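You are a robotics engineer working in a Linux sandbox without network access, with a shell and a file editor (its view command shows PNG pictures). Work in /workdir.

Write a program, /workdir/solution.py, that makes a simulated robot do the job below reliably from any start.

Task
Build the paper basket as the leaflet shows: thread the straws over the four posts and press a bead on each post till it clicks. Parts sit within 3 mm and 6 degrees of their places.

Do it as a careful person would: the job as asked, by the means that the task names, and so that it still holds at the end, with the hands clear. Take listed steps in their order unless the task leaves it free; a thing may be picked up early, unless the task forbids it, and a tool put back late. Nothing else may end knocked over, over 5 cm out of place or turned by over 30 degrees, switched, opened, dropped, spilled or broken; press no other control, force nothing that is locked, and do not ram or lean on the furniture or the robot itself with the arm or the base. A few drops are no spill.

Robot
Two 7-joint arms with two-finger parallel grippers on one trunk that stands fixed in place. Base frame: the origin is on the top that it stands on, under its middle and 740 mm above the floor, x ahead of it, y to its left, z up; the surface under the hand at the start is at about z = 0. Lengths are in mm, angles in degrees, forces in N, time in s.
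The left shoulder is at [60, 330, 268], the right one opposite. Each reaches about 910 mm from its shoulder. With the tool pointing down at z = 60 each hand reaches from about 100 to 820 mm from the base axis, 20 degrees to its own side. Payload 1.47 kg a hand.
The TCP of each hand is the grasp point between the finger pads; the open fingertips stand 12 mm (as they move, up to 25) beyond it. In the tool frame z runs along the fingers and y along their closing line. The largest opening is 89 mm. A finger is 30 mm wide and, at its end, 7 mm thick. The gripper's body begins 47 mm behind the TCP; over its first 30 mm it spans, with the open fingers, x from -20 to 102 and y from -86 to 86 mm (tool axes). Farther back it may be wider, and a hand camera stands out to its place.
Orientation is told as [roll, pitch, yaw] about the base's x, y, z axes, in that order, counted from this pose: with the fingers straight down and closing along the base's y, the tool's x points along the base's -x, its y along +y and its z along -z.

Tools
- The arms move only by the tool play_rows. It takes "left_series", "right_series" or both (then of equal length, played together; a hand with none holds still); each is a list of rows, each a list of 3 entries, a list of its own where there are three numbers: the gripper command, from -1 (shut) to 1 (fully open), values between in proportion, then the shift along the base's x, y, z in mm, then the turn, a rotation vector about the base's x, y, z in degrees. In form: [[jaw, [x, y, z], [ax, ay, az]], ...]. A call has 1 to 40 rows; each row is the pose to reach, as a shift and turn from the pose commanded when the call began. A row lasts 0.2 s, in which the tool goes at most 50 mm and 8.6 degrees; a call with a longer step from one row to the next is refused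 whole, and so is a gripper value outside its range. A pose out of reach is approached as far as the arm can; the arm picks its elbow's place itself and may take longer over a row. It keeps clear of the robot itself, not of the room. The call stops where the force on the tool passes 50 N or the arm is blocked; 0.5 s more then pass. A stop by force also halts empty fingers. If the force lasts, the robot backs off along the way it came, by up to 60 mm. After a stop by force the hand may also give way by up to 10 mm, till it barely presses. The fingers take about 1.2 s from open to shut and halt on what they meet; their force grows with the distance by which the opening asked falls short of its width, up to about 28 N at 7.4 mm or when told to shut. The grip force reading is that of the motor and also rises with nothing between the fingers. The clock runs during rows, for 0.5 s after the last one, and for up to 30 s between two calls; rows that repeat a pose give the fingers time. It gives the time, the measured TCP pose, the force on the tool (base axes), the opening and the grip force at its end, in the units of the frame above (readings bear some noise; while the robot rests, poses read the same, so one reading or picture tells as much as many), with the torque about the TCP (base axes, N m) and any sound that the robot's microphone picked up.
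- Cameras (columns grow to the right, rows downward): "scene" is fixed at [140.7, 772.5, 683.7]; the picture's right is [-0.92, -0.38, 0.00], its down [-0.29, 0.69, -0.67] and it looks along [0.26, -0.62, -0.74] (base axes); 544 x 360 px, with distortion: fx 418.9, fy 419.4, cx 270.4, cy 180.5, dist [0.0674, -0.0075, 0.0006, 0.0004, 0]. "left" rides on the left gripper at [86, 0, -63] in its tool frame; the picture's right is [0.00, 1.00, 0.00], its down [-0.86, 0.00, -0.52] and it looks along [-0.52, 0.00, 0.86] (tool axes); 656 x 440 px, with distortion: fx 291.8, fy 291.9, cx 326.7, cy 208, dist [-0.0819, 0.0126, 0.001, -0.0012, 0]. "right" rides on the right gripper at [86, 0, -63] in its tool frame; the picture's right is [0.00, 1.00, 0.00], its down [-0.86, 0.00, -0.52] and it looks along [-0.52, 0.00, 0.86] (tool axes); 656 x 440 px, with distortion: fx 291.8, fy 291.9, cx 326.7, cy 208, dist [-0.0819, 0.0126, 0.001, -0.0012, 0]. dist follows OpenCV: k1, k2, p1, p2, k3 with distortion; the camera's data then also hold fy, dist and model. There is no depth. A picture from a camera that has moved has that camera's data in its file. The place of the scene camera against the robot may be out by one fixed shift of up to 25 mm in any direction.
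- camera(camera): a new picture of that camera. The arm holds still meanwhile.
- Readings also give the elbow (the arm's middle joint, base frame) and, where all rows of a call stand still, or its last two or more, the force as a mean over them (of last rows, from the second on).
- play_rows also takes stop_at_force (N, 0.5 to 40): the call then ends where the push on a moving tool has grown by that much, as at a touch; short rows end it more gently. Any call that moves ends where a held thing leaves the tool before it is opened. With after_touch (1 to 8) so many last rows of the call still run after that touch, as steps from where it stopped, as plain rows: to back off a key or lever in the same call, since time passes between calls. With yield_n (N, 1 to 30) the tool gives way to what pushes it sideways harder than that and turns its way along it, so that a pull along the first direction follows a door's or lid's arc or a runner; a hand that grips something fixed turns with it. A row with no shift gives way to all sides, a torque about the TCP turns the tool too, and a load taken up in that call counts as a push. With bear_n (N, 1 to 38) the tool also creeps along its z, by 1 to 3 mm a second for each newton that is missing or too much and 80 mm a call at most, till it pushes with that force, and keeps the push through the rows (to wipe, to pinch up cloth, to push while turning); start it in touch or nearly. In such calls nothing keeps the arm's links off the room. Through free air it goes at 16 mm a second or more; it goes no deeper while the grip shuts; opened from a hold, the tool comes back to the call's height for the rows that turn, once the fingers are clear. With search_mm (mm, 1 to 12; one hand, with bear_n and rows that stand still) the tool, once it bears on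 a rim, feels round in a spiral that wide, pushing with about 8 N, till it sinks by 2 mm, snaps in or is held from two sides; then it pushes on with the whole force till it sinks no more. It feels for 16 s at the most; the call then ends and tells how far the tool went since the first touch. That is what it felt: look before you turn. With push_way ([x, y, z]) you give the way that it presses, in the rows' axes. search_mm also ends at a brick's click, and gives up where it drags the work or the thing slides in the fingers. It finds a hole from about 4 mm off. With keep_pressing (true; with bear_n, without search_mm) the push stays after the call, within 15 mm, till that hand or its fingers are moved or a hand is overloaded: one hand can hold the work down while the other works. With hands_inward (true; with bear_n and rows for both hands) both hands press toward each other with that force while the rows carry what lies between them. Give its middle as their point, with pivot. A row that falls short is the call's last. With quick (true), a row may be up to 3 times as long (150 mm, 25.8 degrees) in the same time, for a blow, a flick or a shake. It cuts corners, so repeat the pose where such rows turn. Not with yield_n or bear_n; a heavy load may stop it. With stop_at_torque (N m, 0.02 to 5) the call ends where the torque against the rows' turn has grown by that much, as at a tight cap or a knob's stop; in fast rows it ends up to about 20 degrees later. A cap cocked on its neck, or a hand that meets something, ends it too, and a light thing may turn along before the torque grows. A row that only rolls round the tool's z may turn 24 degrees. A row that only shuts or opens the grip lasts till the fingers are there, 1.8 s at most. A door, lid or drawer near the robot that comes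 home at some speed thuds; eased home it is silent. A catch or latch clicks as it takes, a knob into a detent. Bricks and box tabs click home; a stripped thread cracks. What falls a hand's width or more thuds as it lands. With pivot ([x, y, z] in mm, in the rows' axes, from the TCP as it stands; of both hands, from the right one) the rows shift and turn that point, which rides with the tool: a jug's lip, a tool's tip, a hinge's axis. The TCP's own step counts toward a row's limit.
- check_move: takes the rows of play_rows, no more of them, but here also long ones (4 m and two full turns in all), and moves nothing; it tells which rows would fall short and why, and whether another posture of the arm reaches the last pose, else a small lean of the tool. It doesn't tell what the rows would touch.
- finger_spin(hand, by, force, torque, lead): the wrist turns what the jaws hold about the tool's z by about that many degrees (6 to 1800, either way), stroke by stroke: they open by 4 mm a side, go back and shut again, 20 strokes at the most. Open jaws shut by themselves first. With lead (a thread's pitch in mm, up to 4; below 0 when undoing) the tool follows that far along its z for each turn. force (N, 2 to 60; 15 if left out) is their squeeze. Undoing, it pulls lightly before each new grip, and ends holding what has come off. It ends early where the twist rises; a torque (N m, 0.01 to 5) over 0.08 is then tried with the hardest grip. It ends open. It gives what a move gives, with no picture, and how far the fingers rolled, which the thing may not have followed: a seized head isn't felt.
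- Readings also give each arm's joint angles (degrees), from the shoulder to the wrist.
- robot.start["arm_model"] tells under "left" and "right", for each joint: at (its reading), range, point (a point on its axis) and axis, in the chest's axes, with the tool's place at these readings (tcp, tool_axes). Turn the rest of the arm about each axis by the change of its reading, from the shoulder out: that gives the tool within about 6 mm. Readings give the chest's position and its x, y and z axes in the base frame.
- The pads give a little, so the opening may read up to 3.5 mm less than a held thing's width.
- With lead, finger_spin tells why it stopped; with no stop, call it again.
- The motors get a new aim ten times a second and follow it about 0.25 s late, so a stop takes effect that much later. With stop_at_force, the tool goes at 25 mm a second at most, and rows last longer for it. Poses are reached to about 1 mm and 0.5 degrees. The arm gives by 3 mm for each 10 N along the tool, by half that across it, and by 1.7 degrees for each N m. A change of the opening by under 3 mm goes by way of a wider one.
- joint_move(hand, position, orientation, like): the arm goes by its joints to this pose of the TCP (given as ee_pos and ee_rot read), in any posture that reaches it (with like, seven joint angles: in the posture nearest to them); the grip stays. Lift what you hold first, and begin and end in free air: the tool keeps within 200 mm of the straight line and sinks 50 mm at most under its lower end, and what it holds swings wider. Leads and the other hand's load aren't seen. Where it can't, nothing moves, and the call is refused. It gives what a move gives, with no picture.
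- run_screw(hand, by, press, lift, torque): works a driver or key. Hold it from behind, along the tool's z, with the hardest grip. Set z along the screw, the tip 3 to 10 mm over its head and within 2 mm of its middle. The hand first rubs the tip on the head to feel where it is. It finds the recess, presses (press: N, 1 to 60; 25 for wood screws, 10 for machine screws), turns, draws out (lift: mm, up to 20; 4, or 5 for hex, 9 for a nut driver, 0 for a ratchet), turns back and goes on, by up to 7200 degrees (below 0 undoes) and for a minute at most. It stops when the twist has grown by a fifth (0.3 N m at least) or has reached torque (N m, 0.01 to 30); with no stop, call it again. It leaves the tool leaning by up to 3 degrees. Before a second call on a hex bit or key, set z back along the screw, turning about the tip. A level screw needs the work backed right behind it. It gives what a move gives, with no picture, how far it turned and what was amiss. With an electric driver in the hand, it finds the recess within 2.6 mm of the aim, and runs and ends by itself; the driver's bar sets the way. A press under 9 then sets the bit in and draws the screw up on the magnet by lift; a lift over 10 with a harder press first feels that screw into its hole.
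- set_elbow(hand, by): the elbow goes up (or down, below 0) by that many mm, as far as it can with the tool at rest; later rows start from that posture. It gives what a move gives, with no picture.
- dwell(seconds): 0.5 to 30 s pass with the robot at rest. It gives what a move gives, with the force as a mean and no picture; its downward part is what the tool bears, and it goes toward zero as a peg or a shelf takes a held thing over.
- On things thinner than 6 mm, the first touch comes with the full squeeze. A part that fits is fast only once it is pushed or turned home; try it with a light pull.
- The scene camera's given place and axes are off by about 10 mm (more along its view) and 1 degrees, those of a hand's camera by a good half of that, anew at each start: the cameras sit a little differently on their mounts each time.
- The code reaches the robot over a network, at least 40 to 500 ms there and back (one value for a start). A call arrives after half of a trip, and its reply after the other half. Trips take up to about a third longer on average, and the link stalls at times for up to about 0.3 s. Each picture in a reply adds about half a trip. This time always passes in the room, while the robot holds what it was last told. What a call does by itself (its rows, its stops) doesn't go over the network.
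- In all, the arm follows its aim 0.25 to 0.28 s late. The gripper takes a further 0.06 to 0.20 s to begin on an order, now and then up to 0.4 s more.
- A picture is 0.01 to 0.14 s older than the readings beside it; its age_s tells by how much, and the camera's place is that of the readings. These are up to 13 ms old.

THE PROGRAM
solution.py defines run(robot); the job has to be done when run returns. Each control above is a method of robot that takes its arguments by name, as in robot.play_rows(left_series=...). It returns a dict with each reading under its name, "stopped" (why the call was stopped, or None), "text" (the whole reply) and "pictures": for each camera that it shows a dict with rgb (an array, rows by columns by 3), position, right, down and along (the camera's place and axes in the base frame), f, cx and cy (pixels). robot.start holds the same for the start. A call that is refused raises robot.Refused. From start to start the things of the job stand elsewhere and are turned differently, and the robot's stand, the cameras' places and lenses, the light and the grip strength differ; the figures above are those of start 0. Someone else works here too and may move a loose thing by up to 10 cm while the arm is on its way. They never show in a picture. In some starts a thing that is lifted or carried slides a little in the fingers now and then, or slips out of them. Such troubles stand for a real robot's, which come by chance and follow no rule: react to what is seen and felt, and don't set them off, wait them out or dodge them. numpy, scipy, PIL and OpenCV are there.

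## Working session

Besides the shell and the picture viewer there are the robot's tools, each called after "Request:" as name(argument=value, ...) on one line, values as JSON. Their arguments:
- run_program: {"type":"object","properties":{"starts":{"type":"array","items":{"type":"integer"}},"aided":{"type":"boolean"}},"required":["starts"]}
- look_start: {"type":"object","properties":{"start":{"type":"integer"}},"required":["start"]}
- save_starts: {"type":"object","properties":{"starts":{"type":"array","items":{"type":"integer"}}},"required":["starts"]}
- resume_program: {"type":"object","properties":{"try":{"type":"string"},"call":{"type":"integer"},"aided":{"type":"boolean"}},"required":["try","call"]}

Start 0 reads:
clock: 0.0
left_ee_pos: [394.8, 416.4, 278.4]
left_ee_rot: [0.0, 0.0, 0.0]
left_wrist_force: [-0.4, 0.3, 0.6]
left_torque: [-0.01, -0.01, 0.02]
left_opening: 89.0
left_finger_force: 0.1
left_joint angles: [-34.4, -27.1, 16.6, 133.2, 7.8, 73.0, 158.1]
left_elbow: [-6.4, 266.5, 551.2]
right_ee_pos: [389.1, 43.9, 298.3]
right_ee_rot: [0.0, 0.0, 0.0]
right_wrist_force: [0.1, -0.1, 0.3]
right_torque: [0.0, 0.02, -0.01]
right_opening: 88.7
right_finger_force: 0.1
right_joint angles: [44.0, 3.7, 4.8, 101.0, -0.3, 75.3, -131.1]
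right_elbow: [107.3, -278.1, 555.8]
chest position: [-0.0, 0.0, 268.3]
chest axes: [[1.0, 0.0, 0.0], [0.0, 1.0, 0.0], [0.0, 0.0, 1.0]]
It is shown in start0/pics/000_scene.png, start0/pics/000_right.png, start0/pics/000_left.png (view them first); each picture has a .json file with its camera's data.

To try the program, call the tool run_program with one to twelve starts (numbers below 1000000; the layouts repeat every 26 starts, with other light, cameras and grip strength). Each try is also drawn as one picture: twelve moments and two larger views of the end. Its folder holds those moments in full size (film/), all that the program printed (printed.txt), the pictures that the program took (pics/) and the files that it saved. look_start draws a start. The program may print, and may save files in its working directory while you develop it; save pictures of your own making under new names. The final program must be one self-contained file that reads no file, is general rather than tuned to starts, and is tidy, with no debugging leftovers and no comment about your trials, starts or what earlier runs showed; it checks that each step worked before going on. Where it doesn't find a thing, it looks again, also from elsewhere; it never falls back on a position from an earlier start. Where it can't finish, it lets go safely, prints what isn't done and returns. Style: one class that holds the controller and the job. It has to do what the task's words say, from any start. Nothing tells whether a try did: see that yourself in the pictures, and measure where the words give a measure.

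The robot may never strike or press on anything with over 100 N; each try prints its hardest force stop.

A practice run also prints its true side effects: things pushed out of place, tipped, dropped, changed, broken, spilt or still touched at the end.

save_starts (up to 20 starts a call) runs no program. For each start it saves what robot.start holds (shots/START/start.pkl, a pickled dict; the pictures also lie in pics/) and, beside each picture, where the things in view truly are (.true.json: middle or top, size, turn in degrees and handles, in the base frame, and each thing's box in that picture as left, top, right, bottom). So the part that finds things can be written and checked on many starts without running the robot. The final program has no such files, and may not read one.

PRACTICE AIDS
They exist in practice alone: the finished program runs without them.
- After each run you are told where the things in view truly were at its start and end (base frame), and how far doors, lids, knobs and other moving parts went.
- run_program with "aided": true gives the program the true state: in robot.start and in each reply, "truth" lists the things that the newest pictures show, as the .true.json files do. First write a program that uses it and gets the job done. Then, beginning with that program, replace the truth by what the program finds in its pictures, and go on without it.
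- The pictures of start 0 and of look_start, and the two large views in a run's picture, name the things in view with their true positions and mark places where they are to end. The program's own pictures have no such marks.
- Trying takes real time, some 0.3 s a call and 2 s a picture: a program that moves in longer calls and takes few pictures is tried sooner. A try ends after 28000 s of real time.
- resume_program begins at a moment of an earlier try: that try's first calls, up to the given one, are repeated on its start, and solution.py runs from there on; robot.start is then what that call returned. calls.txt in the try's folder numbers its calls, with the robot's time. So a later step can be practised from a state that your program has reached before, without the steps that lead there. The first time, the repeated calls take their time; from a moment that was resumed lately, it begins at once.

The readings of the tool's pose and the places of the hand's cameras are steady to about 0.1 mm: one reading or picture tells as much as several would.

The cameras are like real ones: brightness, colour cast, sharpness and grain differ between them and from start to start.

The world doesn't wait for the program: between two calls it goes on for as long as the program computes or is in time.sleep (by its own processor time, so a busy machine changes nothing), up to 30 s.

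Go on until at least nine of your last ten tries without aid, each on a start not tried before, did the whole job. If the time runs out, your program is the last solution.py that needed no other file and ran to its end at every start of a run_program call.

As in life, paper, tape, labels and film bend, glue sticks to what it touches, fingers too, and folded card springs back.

```bash
cd /workdir; ls -laR . | head -50; cat start0/pics/*.json; nproc; free -g; python3 -c "import sys,cv2,scipy,numpy;print(sys.version,cv2.__version__,scipy.__version__,numpy.__version__)"
```

```text
.:
total 16
drwxr-xr-x  4 agent agent 4096 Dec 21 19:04 .
drwxr-xr-x 22 root  root  4096 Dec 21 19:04 ..
drwxr-xr-x  2 agent agent 4096 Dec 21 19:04 pics
drwxr-xr-x  3 agent agent 4096 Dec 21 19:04 start0

./pics:
total 8
drwxr-xr-x 2 agent agent 4096 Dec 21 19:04 .
drwxr-xr-x 4 agent agent 4096 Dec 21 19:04 ..

./start0:
total 12
drwxr-xr-x 3 agent agent 4096 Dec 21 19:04 .
drwxr-xr-x 4 agent agent 4096 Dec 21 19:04 ..
drwxr-xr-x 2 agent agent 4096 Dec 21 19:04 pics

./start0/pics:
total 1040
drwxr-xr-x 2 agent agent   4096 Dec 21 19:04 .
drwxr-xr-x 3 agent agent   4096 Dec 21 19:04 ..
-rw-r--r-- 1 agent agent    267 Jan  1  1970 000_left.json
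-rw-r--r-- 1 agent agent 361152 Jan  1  1970 000_left.png
-rw-r--r-- 1 agent agent    266 Jan  1  1970 000_right.json
-rw-r--r-- 1 agent agent 383666 Jan  1  1970 000_right.png
-rw-r--r-- 1 agent agent    274 Jan  1  1970 000_scene.json
-rw-r--r-- 1 agent agent 294063 Jan  1  1970 000_scene.png
{"position": [308.6, 415.7, 340.9], "right": [-0.0003, 1.0, 0.0005], "down": [0.8557, 0.0, 0.5174], "along": [0.5174, 0.0005, -0.8557], "f": 291.8, "cx": 326.7, "cy": 208.0, "fy": 291.9, "dist": [-0.0819, 0.0126, 0.001, -0.0012, 0], "model": "radial", "age_s": 0.054}{"position": [301.7, 44.5, 361.1], "right": [-0.0006, 1.0, 0.0007], "down": [0.8559, 0.0001, 0.517], "along": [0.517, 0.0009, -0.8559], "f": 291.8, "cx": 326.7, "cy": 208.0, "fy": 291.9, "dist": [-0.0819, 0.0126, 0.001, -0.0012, 0], "model": "radial", "age_s": 0.05}{"position": [140.7, 772.5, 683.7], "right": [-0.9232, -0.3842, 0.0], "down": [-0.2858, 0.6867, -0.6684], "along": [0.2568, -0.6171, -0.7438], "f": 418.9, "cx": 270.4, "cy": 180.5, "fy": 419.4, "dist": [0.0674, -0.0075, 0.0006, 0.0004, 0], "model": "radial", "age_s": 0.078}2
               total        used        free      shared  buff/cache   available
Mem:               3           0           3           0           0           3
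Swap:              0           0           0
3.13.15 (main, Aug  5 2026, 12:25:43) [GCC 15.3.0] 4.12.0 1.16.1 2.3.5
```

View /workdir/start0/pics/000_scene.png

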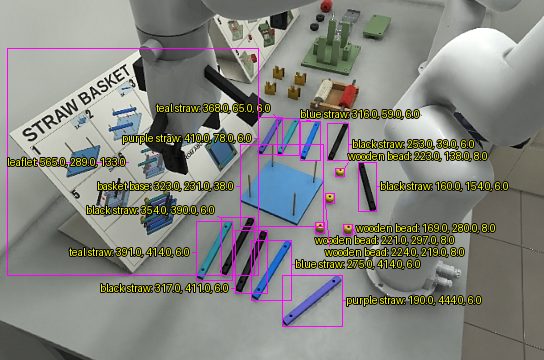

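View /workdir/start0/pics/000_right.png

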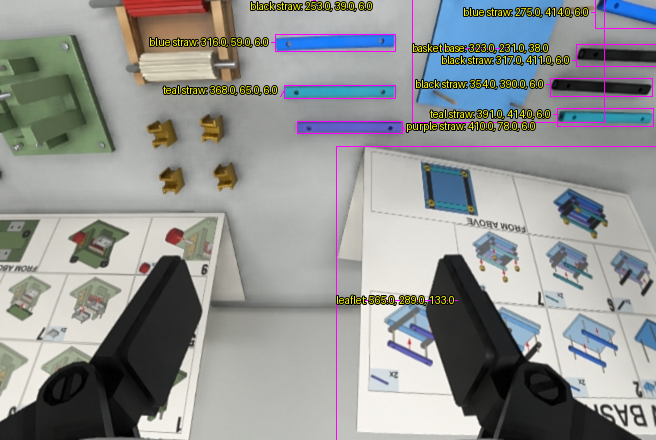

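View /workdir/start0/pics/000_left.png

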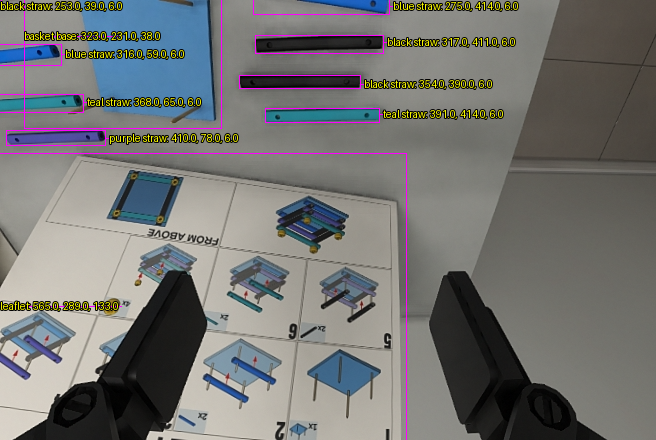

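Request:
save_starts(starts=[0,1,2,3,4,5,6,7,8,9,10,11,12])

```text
shots/0: start.pkl, pics/000_scene.true.json, pics/000_right.true.json, pics/000_left.true.json
shots/1: start.pkl, pics/000_scene.true.json, pics/000_right.true.json, pics/000_left.true.json
shots/2: start.pkl, pics/000_scene.true.json, pics/000_right.true.json, pics/000_left.true.json
shots/3: start.pkl, pics/000_scene.true.json, pics/000_right.true.json, pics/000_left.true.json
shots/4: start.pkl, pics/000_scene.true.json, pics/000_right.true.json, pics/000_left.true.json
shots/5: start.pkl, pics/000_scene.true.json, pics/000_right.true.json, pics/000_left.true.json
shots/6: start.pkl, pics/000_scene.true.json, pics/000_right.true.json, pics/000_left.true.json
shots/7: start.pkl, pics/000_scene.true.json, pics/000_right.true.json, pics/000_left.true.json
shots/8: start.pkl, pics/000_scene.true.json, pics/000_right.true.json, pics/000_left.true.json
shots/9: start.pkl, pics/000_scene.true.json, pics/000_right.true.json, pics/000_left.true.json
shots/10: start.pkl, pics/000_scene.true.json, pics/000_right.true.json, pics/000_left.true.json
shots/11: start.pkl, pics/000_scene.true.json, pics/000_right.true.json, pics/000_left.true.json
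shots/12: start.pkl, pics/000_scene.true.json, pics/000_right.true.json, pics/000_left.true.json
```

Request:
look_start(start=1)

```text
clock: 0.0
left_ee_pos: [340.1, 517.8, 361.3]
left_ee_rot: [0.0, 0.0, 0.0]
left_wrist_force: [0.1, -0.4, 0.1]
left_torque: [-0.01, 0.0, -0.02]
left_opening: 88.8
left_finger_force: 0.0
left_joint angles: [-53.3, -28.0, 14.4, 120.5, 6.7, 86.8, 139.1]
left_elbow: [15.1, 249.3, 552.9]
right_ee_pos: [390.4, 32.1, 359.0]
right_ee_rot: [0.0, 0.0, 0.0]
right_wrist_force: [0.3, 0.9, -0.3]
right_torque: [0.05, 0.01, 0.02]
right_opening: 88.7
right_finger_force: 0.0
right_joint angles: [41.2, 2.7, 6.7, 92.3, -0.3, 85.0, -132.1]
right_elbow: [105.3, -281.3, 559.3]
chest position: [-0.1, -0.0, 268.3]
chest axes: [[1.0, 0.0, 0.0], [0.0, 1.0, 0.0], [0.0, 0.0, 1.0]]
pictures: runs/002_start1/pics/000_scene.png, runs/002_start1/pics/000_right.png, runs/002_start1/pics/000_left.png
```

```bash
cd /workdir; ls -R shots/0 runs; cat shots/0/pics/000_scene.true.json; echo; python3 -c "
import pickle
d=pickle.load(open('shots/0/start.pkl','rb'))
for k,v in d.items():
    if k=='pictures':
        for c,p in v.items(): print(c,{a:(b.shape if hasattr(b,'shape') else b) for a,b in p.items()})
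    else: print(k,':',v)
"
```

```text
runs:
002_start1

runs/002_start1:
pics

runs/002_start1/pics:
000_left.json
000_left.png
000_right.json
000_right.png
000_scene.json
000_scene.png

shots/0:
pics
start.pkl

shots/0/pics:
000_left.json
000_left.png
000_left.true.json
000_right.json
000_right.png
000_right.true.json
000_scene.json
000_scene.png
000_scene.true.json
{"time_s": 0.0, "things": [{"name": "basket base", "centre": [323.0, 231.0, 38.0], "size": [132.0, 132.0, 76.0], "yaw": -97.0, "tilt": 0, "foot_top_z": [0.0, 77.0], "box": [240, 144, 323, 226]}, {"name": "blue straw", "centre": [316.0, 59.0, 6.0], "size": [128.0, 13.0, 11.0], "yaw": -88.0, "tilt": 0, "foot_top_z": [0.0, 11.0], "box": [300, 121, 320, 160]}, {"name": "blue straw", "centre": [275.0, 414.0, 6.0], "size": [128.0, 13.0, 11.0], "yaw": -97.0, "tilt": 0, "foot_top_z": [0.0, 11.0], "box": [251, 240, 291, 300]}, {"name": "black straw", "centre": [354.0, 390.0, 6.0], "size": [128.0, 13.0, 11.0], "yaw": -90.0, "tilt": 0, "foot_top_z": [0.0, 11.0], "box": [221, 217, 254, 275]}, {"name": "black straw", "centre": [160.0, 154.0, 6.0], "size": [128.0, 13.0, 11.0], "yaw": -66.0, "tilt": 0, "foot_top_z": [0.0, 11.0], "box": [358, 162, 376, 211]}, {"name": "purple straw", "centre": [190.0, 444.0, 6.0], "size": [128.0, 13.0, 11.0], "yaw": -119.0, "tilt": 0, "foot_top_z": [0.0, 11.0], "box": [282, 275, 342, 326]}, {"name": "purple straw", "centre": [410.0, 78.0, 6.0], "size": [128.0, 13.0, 11.0], "yaw": -90.0, "tilt": 0, "foot_top_z": [0.0, 11.0], "box": [258, 117, 282, 154]}, {"name": "black straw", "centre": [253.0, 39.0, 6.0], "size": [128.0, 13.0, 11.0], "yaw": -91.0, "tilt": 0, "foot_top_z": [0.0, 11.0], "box": [327, 123, 348, 160]}, {"name": "black straw", "centre": [317.0, 411.0, 6.0], "size": [128.0, 13.0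, 11.0], "yaw": -89.0, "tilt": 0, "foot_top_z": [0.0, 11.0], "box": [235, 230, 267, 293]}, {"name": "teal straw", "centre": [391.0, 414.0, 6.0], "size": [128.0, 13.0, 11.0], "yaw": -89.0, "tilt": 0, "foot_top_z": [0.0, 11.0], "box": [196, 221, 232, 280]}, {"name": "teal straw", "centre": [368.0, 65.0, 6.0], "size": [128.0, 13.0, 11.0], "yaw": -90.0, "tilt": 0, "foot_top_z": [0.0, 11.0], "box": [277, 118, 299, 155]}, {"name": "wooden bead", "centre": [169.0, 280.0, 8.0], "size": [17.0, 17.0, 15.0], "yaw": -31.0, "tilt": 0, "foot_top_z": [0.0, 15.0], "box": [343, 224, 352, 234]}, {"name": "wooden bead", "centre": [221.0, 297.0, 8.0], "size": [17.0, 17.0, 15.0], "yaw": 23.0, "tilt": 0, "foot_top_z": [0.0, 15.0], "box": [315, 222, 324, 233]}, {"name": "wooden bead", "centre": [224.0, 219.0, 8.0], "size": [17.0, 17.0, 15.0], "yaw": 7.0, "tilt": 0, "foot_top_z": [0.0, 15.0], "box": [325, 193, 334, 203]}, {"name": "wooden bead", "centre": [223.0, 138.0, 8.0], "size": [17.0, 17.0, 15.0], "yaw": -30.0, "tilt": 0, "foot_top_z": [0.0, 15.0], "box": [335, 168, 344, 176]}, {"name": "leaflet", "centre": [565.0, 289.0, 133.0], "size": [420.0, 193.0, 265.0], "yaw": -100.0, "tilt": 0, "foot_top_z": [0.0, 265.0], "box": [7, 48, 258, 275]}]}
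stopped : None
text : clock: 0.0
left_ee_pos: [394.8, 416.4, 278.4]
left_ee_rot: [0.0, 0.0, 0.0]
left_wrist_force: [-0.4, 0.3, 0.6]
left_torque: [-0.01, -0.01, 0.02]
left_opening: 89.0
left_finger_force: 0.1
left_joint angles: [-34.4, -27.1, 16.6, 133.2, 7.8, 73.0, 158.1]
left_elbow: [-6.4, 266.5, 551.2]
right_ee_pos: [389.1, 43.9, 298.3]
right_ee_rot: [0.0, 0.0, 0.0]
right_wrist_force: [0.1, -0.1, 0.3]
right_torque: [0.0, 0.02, -0.01]
right_opening: 88.7
right_finger_force: 0.1
right_joint angles: [44.0, 3.7, 4.8, 101.0, -0.3, 75.3, -131.1]
right_elbow: [107.3, -278.1, 555.8]
chest position: [-0.0, 0.0, 268.3]
chest axes: [[1.0, 0.0, 0.0], [0.0, 1.0, 0.0], [0.0, 0.0, 1.0]]
clock : 0.0
left_ee_pos : [394.8, 416.4, 278.4]
left_ee_rot : [0.0, 0.0, 0.0]
left_wrist_force : [-0.4, 0.3, 0.6]
left_torque : [-0.01, -0.01, 0.02]
left_opening : 89.0
left_finger_force : 0.1
left_joint angles : [-34.4, -27.1, 16.6, 133.2, 7.8, 73.0, 158.1]
left_elbow : [-6.4, 266.5, 551.2]
right_ee_pos : [389.1, 43.9, 298.3]
right_ee_rot : [0.0, 0.0, 0.0]
right_wrist_force : [0.1, -0.1, 0.3]
right_torque : [0.0, 0.02, -0.01]
right_opening : 88.7
right_finger_force : 0.1
right_joint angles : [44.0, 3.7, 4.8, 101.0, -0.3, 75.3, -131.1]
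right_elbow : [107.3, -278.1, 555.8]
chest position : [-0.0, 0.0, 268.3]
chest axes : [[1.0, 0.0, 0.0], [0.0, 1.0, 0.0], [0.0, 0.0, 1.0]]
scene {'position': (3,), 'right': (3,), 'down': (3,), 'along': (3,), 'f': 418.9, 'cx': 270.4, 'cy': 180.5, 'fy': 419.4, 'dist': (5,), 'model': 'radial', 'age_s': 0.078, 'rgb': (360, 544, 3)}
right {'position': (3,), 'right': (3,), 'down': (3,), 'along': (3,), 'f': 291.8, 'cx': 326.7, 'cy': 208.0, 'fy': 291.9, 'dist': (5,), 'model': 'radial', 'age_s': 0.05, 'rgb': (440, 656, 3)}
left {'position': (3,), 'right': (3,), 'down': (3,), 'along': (3,), 'f': 291.8, 'cx': 326.7, 'cy': 208.0, 'fy': 291.9, 'dist': (5,), 'model': 'radial', 'age_s': 0.054, 'rgb': (440, 656, 3)}
arm_model : {'left': {'at': [-34.45, -27.1, 16.63, 133.23, 7.83, 73.05, 158.14], 'range': [[-175.0, 175.0], [-116.0, 118.0], [-175.0, 175.0], [-3.0, 181.0], [-175.0, 175.0], [-95.0, 178.0], [-175.0, 175.0]], 'point': [[60.0, 330.0, 0.0], [60.0, 330.0, 0.0], [-50.1, 254.5, 260.9], [-4.7, 267.4, 283.8], [324.1, 387.9, 257.3], [324.1, 387.9, 257.3], [394.6, 416.2, 160.3]], 'axis': [[0.0, 0.0, -1.0], [-0.5657, 0.8246, 0.0], [0.3757, 0.2577, -0.8902], [-0.332, 0.9342, 0.1304], [-0.8877, -0.3562, 0.2916], [-0.3724, 0.9281, 0.0], [0.0001, 0.0, 1.0]], 'slides': [False, False, False, False, False, False, False], 'tcp': [394.6, 416.2, 10.5], 'tool_axes': [[-1.0, 0.0, 0.0001], [0.0, 1.0, 0.0], [-0.0001, 0.0, -1.0]]}, 'right': {'at': [44.03, 3.67, 4.78, 101.02, -0.32, 75.31, -131.12], 'range': [[-175.0, 175.0], [-116.0, 118.0], [-175.0, 175.0], [-3.0, 181.0], [-175.0, 175.0], [-95.0, 178.0], [-175.0, 175.0]], 'point': [[60.0, -330.0, 0.0], [60.0, -330.0, 0.0], [73.5, -317.0, 292.4], [108.0, -277.5, 289.1], [339.1, -13.4, 277.2], [339.1, -13.4, 277.2], [389.1, 43.8, 180.2]], 'axis': [[0.0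, 0.0, 1.0], [-0.695, 0.719, 0.0], [0.0461, 0.0445, 0.9979], [-0.7524, 0.6587, 0.0053], [0.6362, 0.7287, -0.2535], [-0.7533, 0.6577, -0.0001], [0.0001, 0.0, -1.0]], 'slides': [False, False, False, False, False, False, False], 'tcp': [389.2, 43.8, 30.4], 'tool_axes': [[-1.0, 0.0, -0.0001], [0.0, 1.0, 0.0], [0.0001, 0.0, -1.0]]}}
```

View /workdir/runs/002_start1/pics/000_scene.png

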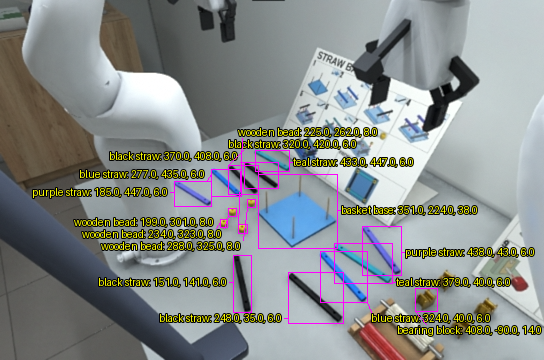

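View /workdir/runs/002_start1/pics/000_left.png

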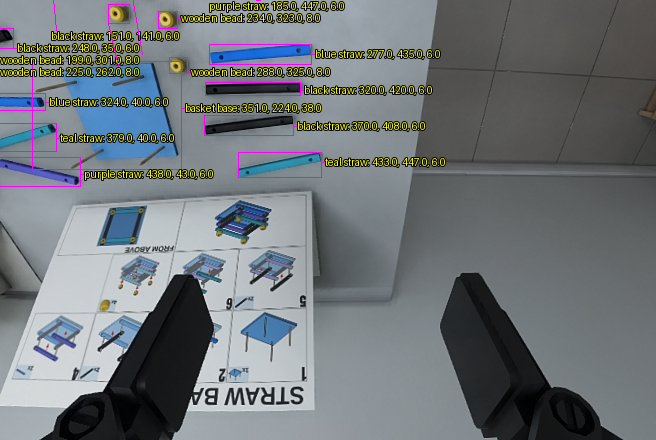

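Request:
save_starts(starts=[13,14,15,16,17,18,19,20,21,22,23,24,25])

```text
shots/13: start.pkl, pics/000_scene.true.json, pics/000_right.true.json, pics/000_left.true.json
shots/14: start.pkl, pics/000_scene.true.json, pics/000_right.true.json, pics/000_left.true.json
shots/15: start.pkl, pics/000_scene.true.json, pics/000_right.true.json, pics/000_left.true.json
shots/16: start.pkl, pics/000_scene.true.json, pics/000_right.true.json, pics/000_left.true.json
shots/17: start.pkl, pics/000_scene.true.json, pics/000_right.true.json, pics/000_left.true.json
shots/18: start.pkl, pics/000_scene.true.json, pics/000_right.true.json, pics/000_left.true.json
shots/19: start.pkl, pics/000_scene.true.json, pics/000_right.true.json, pics/000_left.true.json
shots/20: start.pkl, pics/000_scene.true.json, pics/000_right.true.json, pics/000_left.true.json
shots/21: start.pkl, pics/000_scene.true.json, pics/000_right.true.json, pics/000_left.true.json
shots/22: start.pkl, pics/000_scene.true.json, pics/000_right.true.json, pics/000_left.true.json
shots/23: start.pkl, pics/000_scene.true.json, pics/000_right.true.json, pics/000_left.true.json
shots/24: start.pkl, pics/000_scene.true.json, pics/000_right.true.json, pics/000_left.true.json
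shots/25: start.pkl, pics/000_scene.true.json, pics/000_right.true.json, pics/000_left.true.json
```

```bash
cd /workdir; mkdir -p dev; cat > dev/sheet.py <<'E'
import pickle,sys,cv2,numpy as np,json
def load(s): return pickle.load(open(f'shots/{s}/start.pkl','rb'))
for k,rng in enumerate([range(0,9),range(9,18),range(18,26)]):
    ims=[]
    for s in rng:
        d=load(s); im=d['pictures']['scene']['rgb'][:,:,::-1].copy()
        im=cv2.resize(im,(544,360)); cv2.putText(im,str(s),(5,25),0,0.9,(0,0,255),2); ims.append(im)
    while len(ims)<9: ims.append(np.zeros_like(ims[0]))
    cv2.imwrite(f'dev/sheet{k}.png',np.vstack([np.hstack(ims[i:i+3]) for i in (0,3,6)]))
for s in range(26):
    d=load(s); T={}
    for c in ('scene','left','right'):
        for t in json.load(open(f'shots/{s}/pics/000_{c}.true.json'))['things']:
            T[(t['name'],tuple(t['centre']))]=t
    print(s,'L',d['left_ee_pos'],'R',d['right_ee_pos'],'cam',d['pictures']['scene']['position'],d['pictures']['left']['rgb'].shape,d['pictures']['left']['f'],d['chest position'])
    print('   ',' '.join(f"{n.split()[0][:4]}{n.split()[-1][:2]}({c[0]:.0f},{c[1]:.0f},{c[2]:.0f};{t['yaw']:.0f})" for (n,c),t in sorted(T.items())))
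E
python3 dev/sheet.py
```

```text
0 L [394.8, 416.4, 278.4] R [389.1, 43.9, 298.3] cam [140.7 772.5 683.7] (440, 656, 3) 291.8 [-0.0, 0.0, 268.3]
    baskba(323,231,38;-97) blacst(160,154,6;-66) blacst(253,39,6;-91) blacst(317,411,6;-89) blacst(354,390,6;-90) bluest(275,414,6;-97) bluest(316,59,6;-88) leafle(565,289,133;-100) purpst(190,444,6;-119) purpst(410,78,6;-90) tealst(368,65,6;-90) tealst(391,414,6;-89) woodbe(169,280,8;-31) woodbe(221,297,8;23) woodbe(223,138,8;-30) woodbe(224,219,8;7)
1 L [340.1, 517.8, 361.3] R [390.4, 32.1, 359.0] cam [ -33.7 -276.7  640.8] (440, 656, 3) 291.8 [-0.1, -0.0, 268.3]
    baskba(351,224,38;-89) bearbl(408,-90,14;-96) blacst(151,141,6;-111) blacst(248,35,6;-83) blacst(320,420,6;-90) blacst(370,408,6;-84) bluest(277,435,6;-86) bluest(324,40,6;-93) purpst(185,447,6;-74) purpst(438,43,6;-106) tealst(379,40,6;-79) tealst(433,447,6;-78) woodbe(199,301,8;16) woodbe(225,262,8;11) woodbe(234,323,8;2) woodbe(288,325,8;27)
2 L [370.1, 425.1, 360.6] R [462.2, 23.3, 321.5] cam [ 77.7 867.1 595.2] (440, 656, 3) 291.8 [0.0, 0.1, 268.1]
    baskba(327,247,38;-92) bearbl(473,-85,14;-83) blacst(177,50,6;-84) blacst(237,49,6;-96) blacst(310,448,6;-72) blacst(365,427,6;-90) bluest(259,420,6;-87) bluest(316,31,6;-78) purpst(195,398,6;-122) purpst(435,41,6;-82) tealst(391,80,6;-88) tealst(428,453,6;-101) woodbe(185,240,8;-19) woodbe(215,200,8;19) woodbe(232,309,8;22) woodbe(319,153,8;-8)
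3 L [409.3, 440.1, 332.1] R [385.8, 67.0, 344.2] cam [ -8.3 786.2 611.6] (440, 656, 3) 291.8 [-0.0, -0.0, 268.0]
    baskba(385,242,38;-108) bearbl(408,-90,14;-96) blacst(192,78,6;-121) blacst(256,62,6;-91) blacst(318,405,6;-103) blacst(379,433,6;-92) bluest(152,305,6;-83) bluest(311,43,6;-84) purpst(261,463,6;-77) purpst(479,52,6;-81) tealst(400,35,6;-90) tealst(468,432,6;-114) woodbe(202,227,8;5) woodbe(255,311,8;14) woodbe(259,230,8;20) woodbe(265,192,8;-23)
4 L [358.0, 526.3, 361.4] R [462.8, 4.0, 319.3] cam [-135.4 -236.3  585.4] (440, 656, 3) 291.8 [-0.0, 0.1, 267.8]
    baskba(317,217,38;-90) bearbl(473,-85,14;-83) blacst(122,199,6;-99) blacst(215,59,6;-76) blacst(317,411,6;-89) blacst(349,422,6;-91) bluest(172,359,6;-84) bluest(334,55,6;-91) purpst(268,383,6;-81) purpst(415,75,6;-89) tealst(381,20,6;-93) tealst(412,382,6;-95) woodbe(169,230,8;12) woodbe(185,174,8;27) woodbe(275,77,8;5) woodbe(290,120,8;0)
5 L [186.3, 710.1, 317.9] R [457.3, 70.9, 256.2] cam [118.5 258.8 986. ] (440, 656, 3) 291.8 [0.0, -0.1, 267.9]
    baskba(311,236,38;-90) blacst(124,164,6;-96) blacst(264,41,6;-70) blacst(311,446,6;-91) blacst(358,419,6;-90) bluest(270,400,6;-80) bluest(330,68,6;-88) leafle(617,171,133;-94) purpst(148,384,6;-97) purpst(426,125,6;-74) tealst(378,50,6;-93) tealst(420,359,6;-106) woodbe(186,182,8;-23) woodbe(197,325,8;-12) woodbe(199,144,8;6) woodbe(204,257,8;18)
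6 L [330.8, 466.7, 361.4] R [389.9, 36.2, 284.6] cam [-65.4 756.4 591.3] (440, 656, 3) 291.8 [0.1, 0.0, 268.0]
    baskba(352,238,38;-96) bearbl(408,-90,14;-96) blacst(138,168,6;-120) blacst(274,47,6;-105) blacst(312,453,6;-91) blacst(365,450,6;-84) bluest(273,406,6;-96) bluest(326,68,6;-95) purpst(177,385,6;-88) purpst(414,71,6;-96) tealst(364,61,6;-90) tealst(475,399,6;-89) woodbe(160,261,8;12) woodbe(232,251,8;-18) woodbe(234,333,8;-4) woodbe(241,158,8;-20)
7 L [394.5, 505.0, 289.5] R [389.7, 39.1, 351.6] cam [ -53.9 -221.2  630.1] (440, 656, 3) 291.8 [-0.0, -0.0, 267.9]
    baskba(361,247,38;-81) bearbl(408,-90,14;-96) blacst(107,172,6;-120) blacst(255,91,6;-89) blacst(333,448,6;-90) blacst(371,445,6;-96) bluest(275,466,6;-83) bluest(327,56,6;-84) purpst(155,386,6;-79) purpst(438,82,6;-117) tealst(369,79,6;-83) tealst(428,416,6;-85) woodbe(175,271,8;23) woodbe(188,167,8;2) woodbe(252,245,8;-9) woodbe(311,357,8;2)
8 L [422.3, 496.7, 277.0] R [390.4, 32.6, 285.6] cam [  47.  -145.8  782. ] (440, 656, 3) 291.8 [0.1, -0.1, 268.1]
    baskba(342,235,38;-97) bearbl(408,-90,14;-96) blacst(127,182,6;-113) blacst(242,66,6;-85) blacst(318,432,6;-90) blacst(370,389,6;-86) bluest(273,399,6;-84) bluest(308,68,6;-85) purpst(201,454,6;-74) purpst(448,151,6;-98) tealst(355,54,6;-100) tealst(480,427,6;-82) woodbe(185,192,8;-32) woodbe(213,283,8;-7) woodbe(222,352,8;23) woodbe(227,238,8;11)
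9 L [428.9, 476.3, 281.9] R [387.8, 53.9, 280.8] cam [-26.5 883.7 446. ] (440, 656, 3) 291.8 [0.1, 0.0, 268.1]
    baskba(345,242,38;-100) blacst(206,34,6;-77) blacst(269,40,6;-92) blacst(317,411,6;-89) blacst(362,423,6;-78) bluest(166,337,6;-112) bluest(319,68,6;-98) leafle(583,175,133;-81) purpst(269,463,6;-104) purpst(427,27,6;-87) tealst(362,73,6;-88) tealst(411,455,6;-96) woodbe(181,184,8;6) woodbe(221,145,8;0) woodbe(225,252,8;-13) woodbe(280,357,8;-15)
10 L [411.0, 430.4, 340.8] R [389.1, 43.7, 354.5] cam [153.9 832.9 676. ] (440, 656, 3) 291.8 [-0.0, -0.0, 268.2]
    baskba(363,254,38;-93) bearbl(408,-90,14;-96) blacst(117,112,6;-59) blacst(267,101,6;-96) blacst(319,406,6;-96) blacst(364,428,6;-84) bluest(268,420,6;-80) bluest(325,100,6;-95) purpst(206,459,6;-105) purpst(407,77,6;-90) tealst(370,52,6;-93) tealst(438,456,6;-98) woodbe(181,290,8;20) woodbe(197,254,8;-5) woodbe(248,322,8;-15) woodbe(252,268,8;13)
11 L [186.4, 710.2, 263.5] R [389.0, 44.5, 325.3] cam [  33.2 -176.4  803. ] (440, 656, 3) 291.8 [0.0, 0.1, 267.9]
    baskba(338,235,38;-70) bearbl(408,-90,14;-96) blacst(173,38,6;-115) blacst(251,46,6;-85) blacst(317,411,6;-89) blacst(351,433,6;-88) bluest(267,405,6;-89) bluest(318,62,6;-97) purpst(181,436,6;-55) purpst(399,47,6;-90) tealst(365,39,6;-91) tealst(413,415,6;-81) woodbe(152,234,8;23) woodbe(160,276,8;20) woodbe(226,260,8;-21) woodbe(227,330,8;13)
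12 L [68.3, 730.2, 291.5] R [460.5, 46.7, 273.4] cam [-160.5 -110.5  748.5] (440, 656, 3) 291.8 [-0.0, 0.0, 268.2]
    baskba(315,253,38;-93) blacst(145,180,6;-98) blacst(201,60,6;-95) blacst(322,431,6;-94) blacst(365,430,6;-99) bluest(183,400,6;-94) bluest(324,94,6;-87) leafle(574,221,133;-88) purpst(254,476,6;-113) purpst(429,53,6;-84) tealst(384,48,6;-97) tealst(435,395,6;-81) woodbe(185,310,8;2) woodbe(190,205,8;24) woodbe(255,389,8;8) woodbe(275,98,8;22)
13 L [349.6, 537.0, 361.7] R [461.8, 32.1, 270.6] cam [ -86.4 -273.3  553.8] (440, 656, 3) 291.8 [0.1, 0.0, 268.2]
    baskba(353,243,38;-84) blacst(152,117,6;-72) blacst(249,38,6;-52) blacst(359,431,6;-98) blacst(456,339,6;-94) bluest(167,385,6;-87) bluest(324,75,6;-90) leafle(587,183,133;-89) purpst(218,414,6;-77) purpst(465,119,6;-91) tealst(385,46,6;-60) tealst(409,430,6;-90) woodbe(190,259,8;12) woodbe(235,226,8;29) woodbe(253,150,8;23) woodbe(278,389,8;25)
14 L [386.5, 518.8, 361.7] R [385.3, 70.6, 346.3] cam [ -86.9 -260.9  560.8] (440, 656, 3) 291.8 [0.0, -0.2, 268.1]
    baskba(361,253,38;-84) bearbl(408,-90,14;-96) blacst(130,115,6;-95) blacst(178,95,6;-86) blacst(317,411,6;-89) blacst(351,437,6;-87) bluest(270,436,6;-82) bluest(315,71,6;-99) purpst(180,308,6;-96) purpst(408,77,6;-78) tealst(364,61,6;-90) tealst(419,416,6;-92) woodbe(228,122,8;-27) woodbe(246,251,8;-15) woodbe(257,312,8;-4) woodbe(268,151,8;3)
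15 L [388.9, 481.7, 356.3] R [462.2, 22.8, 330.5] cam [129.8  92.2 882.3] (440, 656, 3) 291.8 [0.1, -0.1, 268.2]
    baskba(351,233,38;-95) bearbl(473,-85,14;-83) blacst(210,61,6;-110) blacst(270,71,6;-88) blacst(300,413,6;-91) blacst(349,417,6;-91) bluest(261,411,6;-84) bluest(305,51,6;-86) purpst(189,418,6;-69) purpst(413,70,6;-81) tealst(364,58,6;-88) tealst(389,385,6;-87) woodbe(171,201,8;-21) woodbe(209,255,8;-6) woodbe(229,203,8;-12) woodbe(242,296,8;-3)
16 L [380.2, 544.5, 361.5] R [389.4, 41.9, 314.1] cam [144.6 905.9 579.7] (440, 656, 3) 291.8 [0.1, -0.0, 267.9]
    baskba(384,248,38;-94) bearbl(408,-90,14;-96) blacst(153,60,6;-125) blacst(272,37,6;-74) blacst(321,456,6;-77) blacst(452,416,6;-88) bluest(267,349,6;-86) bluest(322,46,6;-91) purpst(190,402,6;-85) purpst(427,65,6;-58) tealst(359,59,6;-83) tealst(398,428,6;-92) woodbe(160,266,8;-10) woodbe(255,166,8;-15) woodbe(258,249,8;7) woodbe(287,130,8;9)
17 L [370.6, 522.5, 361.3] R [456.2, 77.4, 280.4] cam [-118.5 -226.4  620.6] (440, 656, 3) 291.8 [-0.1, 0.1, 268.1]
    baskba(318,242,38;-96) blacst(126,108,6;-61) blacst(245,32,6;-52) blacst(330,440,6;-89) blacst(372,430,6;-97) bluest(276,449,6;-99) bluest(318,42,6;-96) leafle(585,254,133;-98) purpst(174,407,6;-71) purpst(411,56,6;-94) tealst(370,68,6;-86) tealst(414,463,6;-90) woodbe(173,216,8;-29) woodbe(194,150,8;33) woodbe(214,274,8;28) woodbe(283,353,8;-13)
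18 L [186.3, 710.1, 278.1] R [386.5, 63.5, 294.0] cam [  -9.7 -235.2  731.2] (440, 656, 3) 291.8 [0.1, 0.1, 268.0]
    baskba(331,242,38;-105) bearbl(408,-90,14;-96) blacst(154,176,6;-64) blacst(257,37,6;-75) blacst(281,416,6;-91) blacst(361,403,6;-108) bluest(155,389,6;-111) bluest(308,62,6;-93) purpst(237,414,6;-102) purpst(461,73,6;-78) tealst(381,65,6;-98) tealst(467,371,6;-67) woodbe(177,299,8;-3) woodbe(185,263,8;-16) woodbe(216,130,8;-14) woodbe(218,316,8;-7)
19 L [386.7, 445.2, 338.9] R [387.8, 54.9, 332.2] cam [162.8 764.  709.2] (440, 656, 3) 291.8 [0.1, 0.1, 268.0]
    baskba(358,243,38;-92) bearbl(408,-90,14;-96) blacst(138,146,6;-82) blacst(225,77,6;-81) blacst(337,454,6;-94) blacst(371,449,6;-91) bluest(273,453,6;-92) bluest(316,82,6;-89) purpst(164,364,6;-72) purpst(421,82,6;-96) tealst(365,87,6;-105) tealst(417,399,6;-96) woodbe(164,237,8;10) woodbe(200,226,8;-6) woodbe(242,323,8;-17) woodbe(342,351,8;27)
20 L [379.4, 469.6, 320.1] R [455.6, 81.8, 262.3] cam [-153.6 -264.4  546.4] (440, 656, 3) 291.8 [0.1, -0.0, 268.0]
    baskba(339,229,38;-79) blacst(178,36,6;-69) blacst(251,65,6;-100) blacst(295,424,6;-83) blacst(364,422,6;-87) bluest(178,292,6;-80) bluest(311,72,6;-86) leafle(560,194,133;-93) purpst(258,394,6;-89) purpst(402,46,6;-95) tealst(354,69,6;-83) tealst(405,411,6;-88) woodbe(206,153,8;2) woodbe(224,340,8;13) woodbe(229,267,8;-6) woodbe(232,205,8;1)
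21 L [342.7, 527.2, 361.6] R [491.4, 12.5, 329.6] cam [ 97.2 895.6 551.2] (440, 656, 3) 291.8 [0.2, 0.1, 268.0]
    baskba(351,246,38;-83) bearbl(473,-85,14;-83) blacst(160,54,6;-127) blacst(245,32,6;-78) blacst(324,456,6;-88) blacst(359,404,6;-87) bluest(265,418,6;-87) bluest(313,85,6;-94) purpst(161,295,6;-72) purpst(407,84,6;-86) tealst(359,74,6;-100) tealst(409,414,6;-106) woodbe(221,309,8;-15) woodbe(243,240,8;26) woodbe(250,157,8;9) woodbe(307,352,8;-29)
22 L [186.4, 710.0, 291.6] R [389.8, 39.6, 309.8] cam [-114.6  -97.   745.8] (440, 656, 3) 291.8 [0.0, -0.0, 268.0]
    baskba(385,232,38;-84) bearbl(408,-90,14;-96) blacst(143,166,6;-78) blacst(231,81,6;-115) blacst(313,437,6;-105) blacst(367,415,6;-99) bluest(261,454,6;-89) bluest(313,34,6;-93) purpst(177,397,6;-59) purpst(422,64,6;-97) tealst(372,35,6;-91) tealst(428,403,6;-98) woodbe(201,229,8;-10) woodbe(218,272,8;-9) woodbe(257,349,8;-18) woodbe(263,292,8;-19)
23 L [370.3, 431.2, 348.9] R [384.3, 75.9, 357.6] cam [  40.2 -241.   694.7] (440, 656, 3) 291.8 [0.1, -0.1, 268.0]
    baskba(356,241,38;-104) blacst(168,102,6;-103) blacst(247,78,6;-104) blacst(316,419,6;-86) blacst(364,430,6;-91) bluest(163,394,6;-92) bluest(318,57,6;-86) leafle(605,232,133;-97) purpst(234,395,6;-125) purpst(409,66,6;-95) tealst(361,64,6;-94) tealst(430,453,6;-119) woodbe(173,233,8;13) woodbe(184,290,8;32) woodbe(226,205,8;-11) woodbe(247,275,8;13)
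24 L [186.6, 709.9, 344.7] R [385.6, 68.1, 335.9] cam [  65.1 -115.2  832.3] (440, 656, 3) 291.8 [0.2, 0.0, 268.0]
    baskba(335,232,38;-80) bearbl(408,-90,14;-96) blacst(118,157,6;-121) blacst(275,49,6;-69) blacst(282,430,6;-89) blacst(362,412,6;-86) bluest(185,344,6;-94) bluest(330,70,6;-90) purpst(238,477,6;-99) purpst(412,61,6;-88) tealst(364,68,6;-91) tealst(421,456,6;-111) woodbe(211,157,8;18) woodbe(218,234,8;-21) woodbe(229,330,8;-10) woodbe(271,337,8;-13)
25 L [403.0, 498.2, 287.5] R [389.4, 41.7, 351.1] cam [104.7 155.  915.5] (440, 656, 3) 291.8 [-0.1, 0.0, 268.1]
    baskba(346,251,38;-91) blacst(122,102,6;-120) blacst(252,57,6;-83) blacst(313,399,6;-83) blacst(358,408,6;-90) bluest(272,443,6;-91) bluest(310,89,6;-94) leafle(569,173,133;-81) purpst(177,394,6;-86) purpst(406,53,6;-84) tealst(350,35,6;-95) tealst(407,429,6;-93) woodbe(171,215,8;-4) woodbe(222,220,8;-29) woodbe(243,262,8;-25) woodbe(350,137,8;-1)
```

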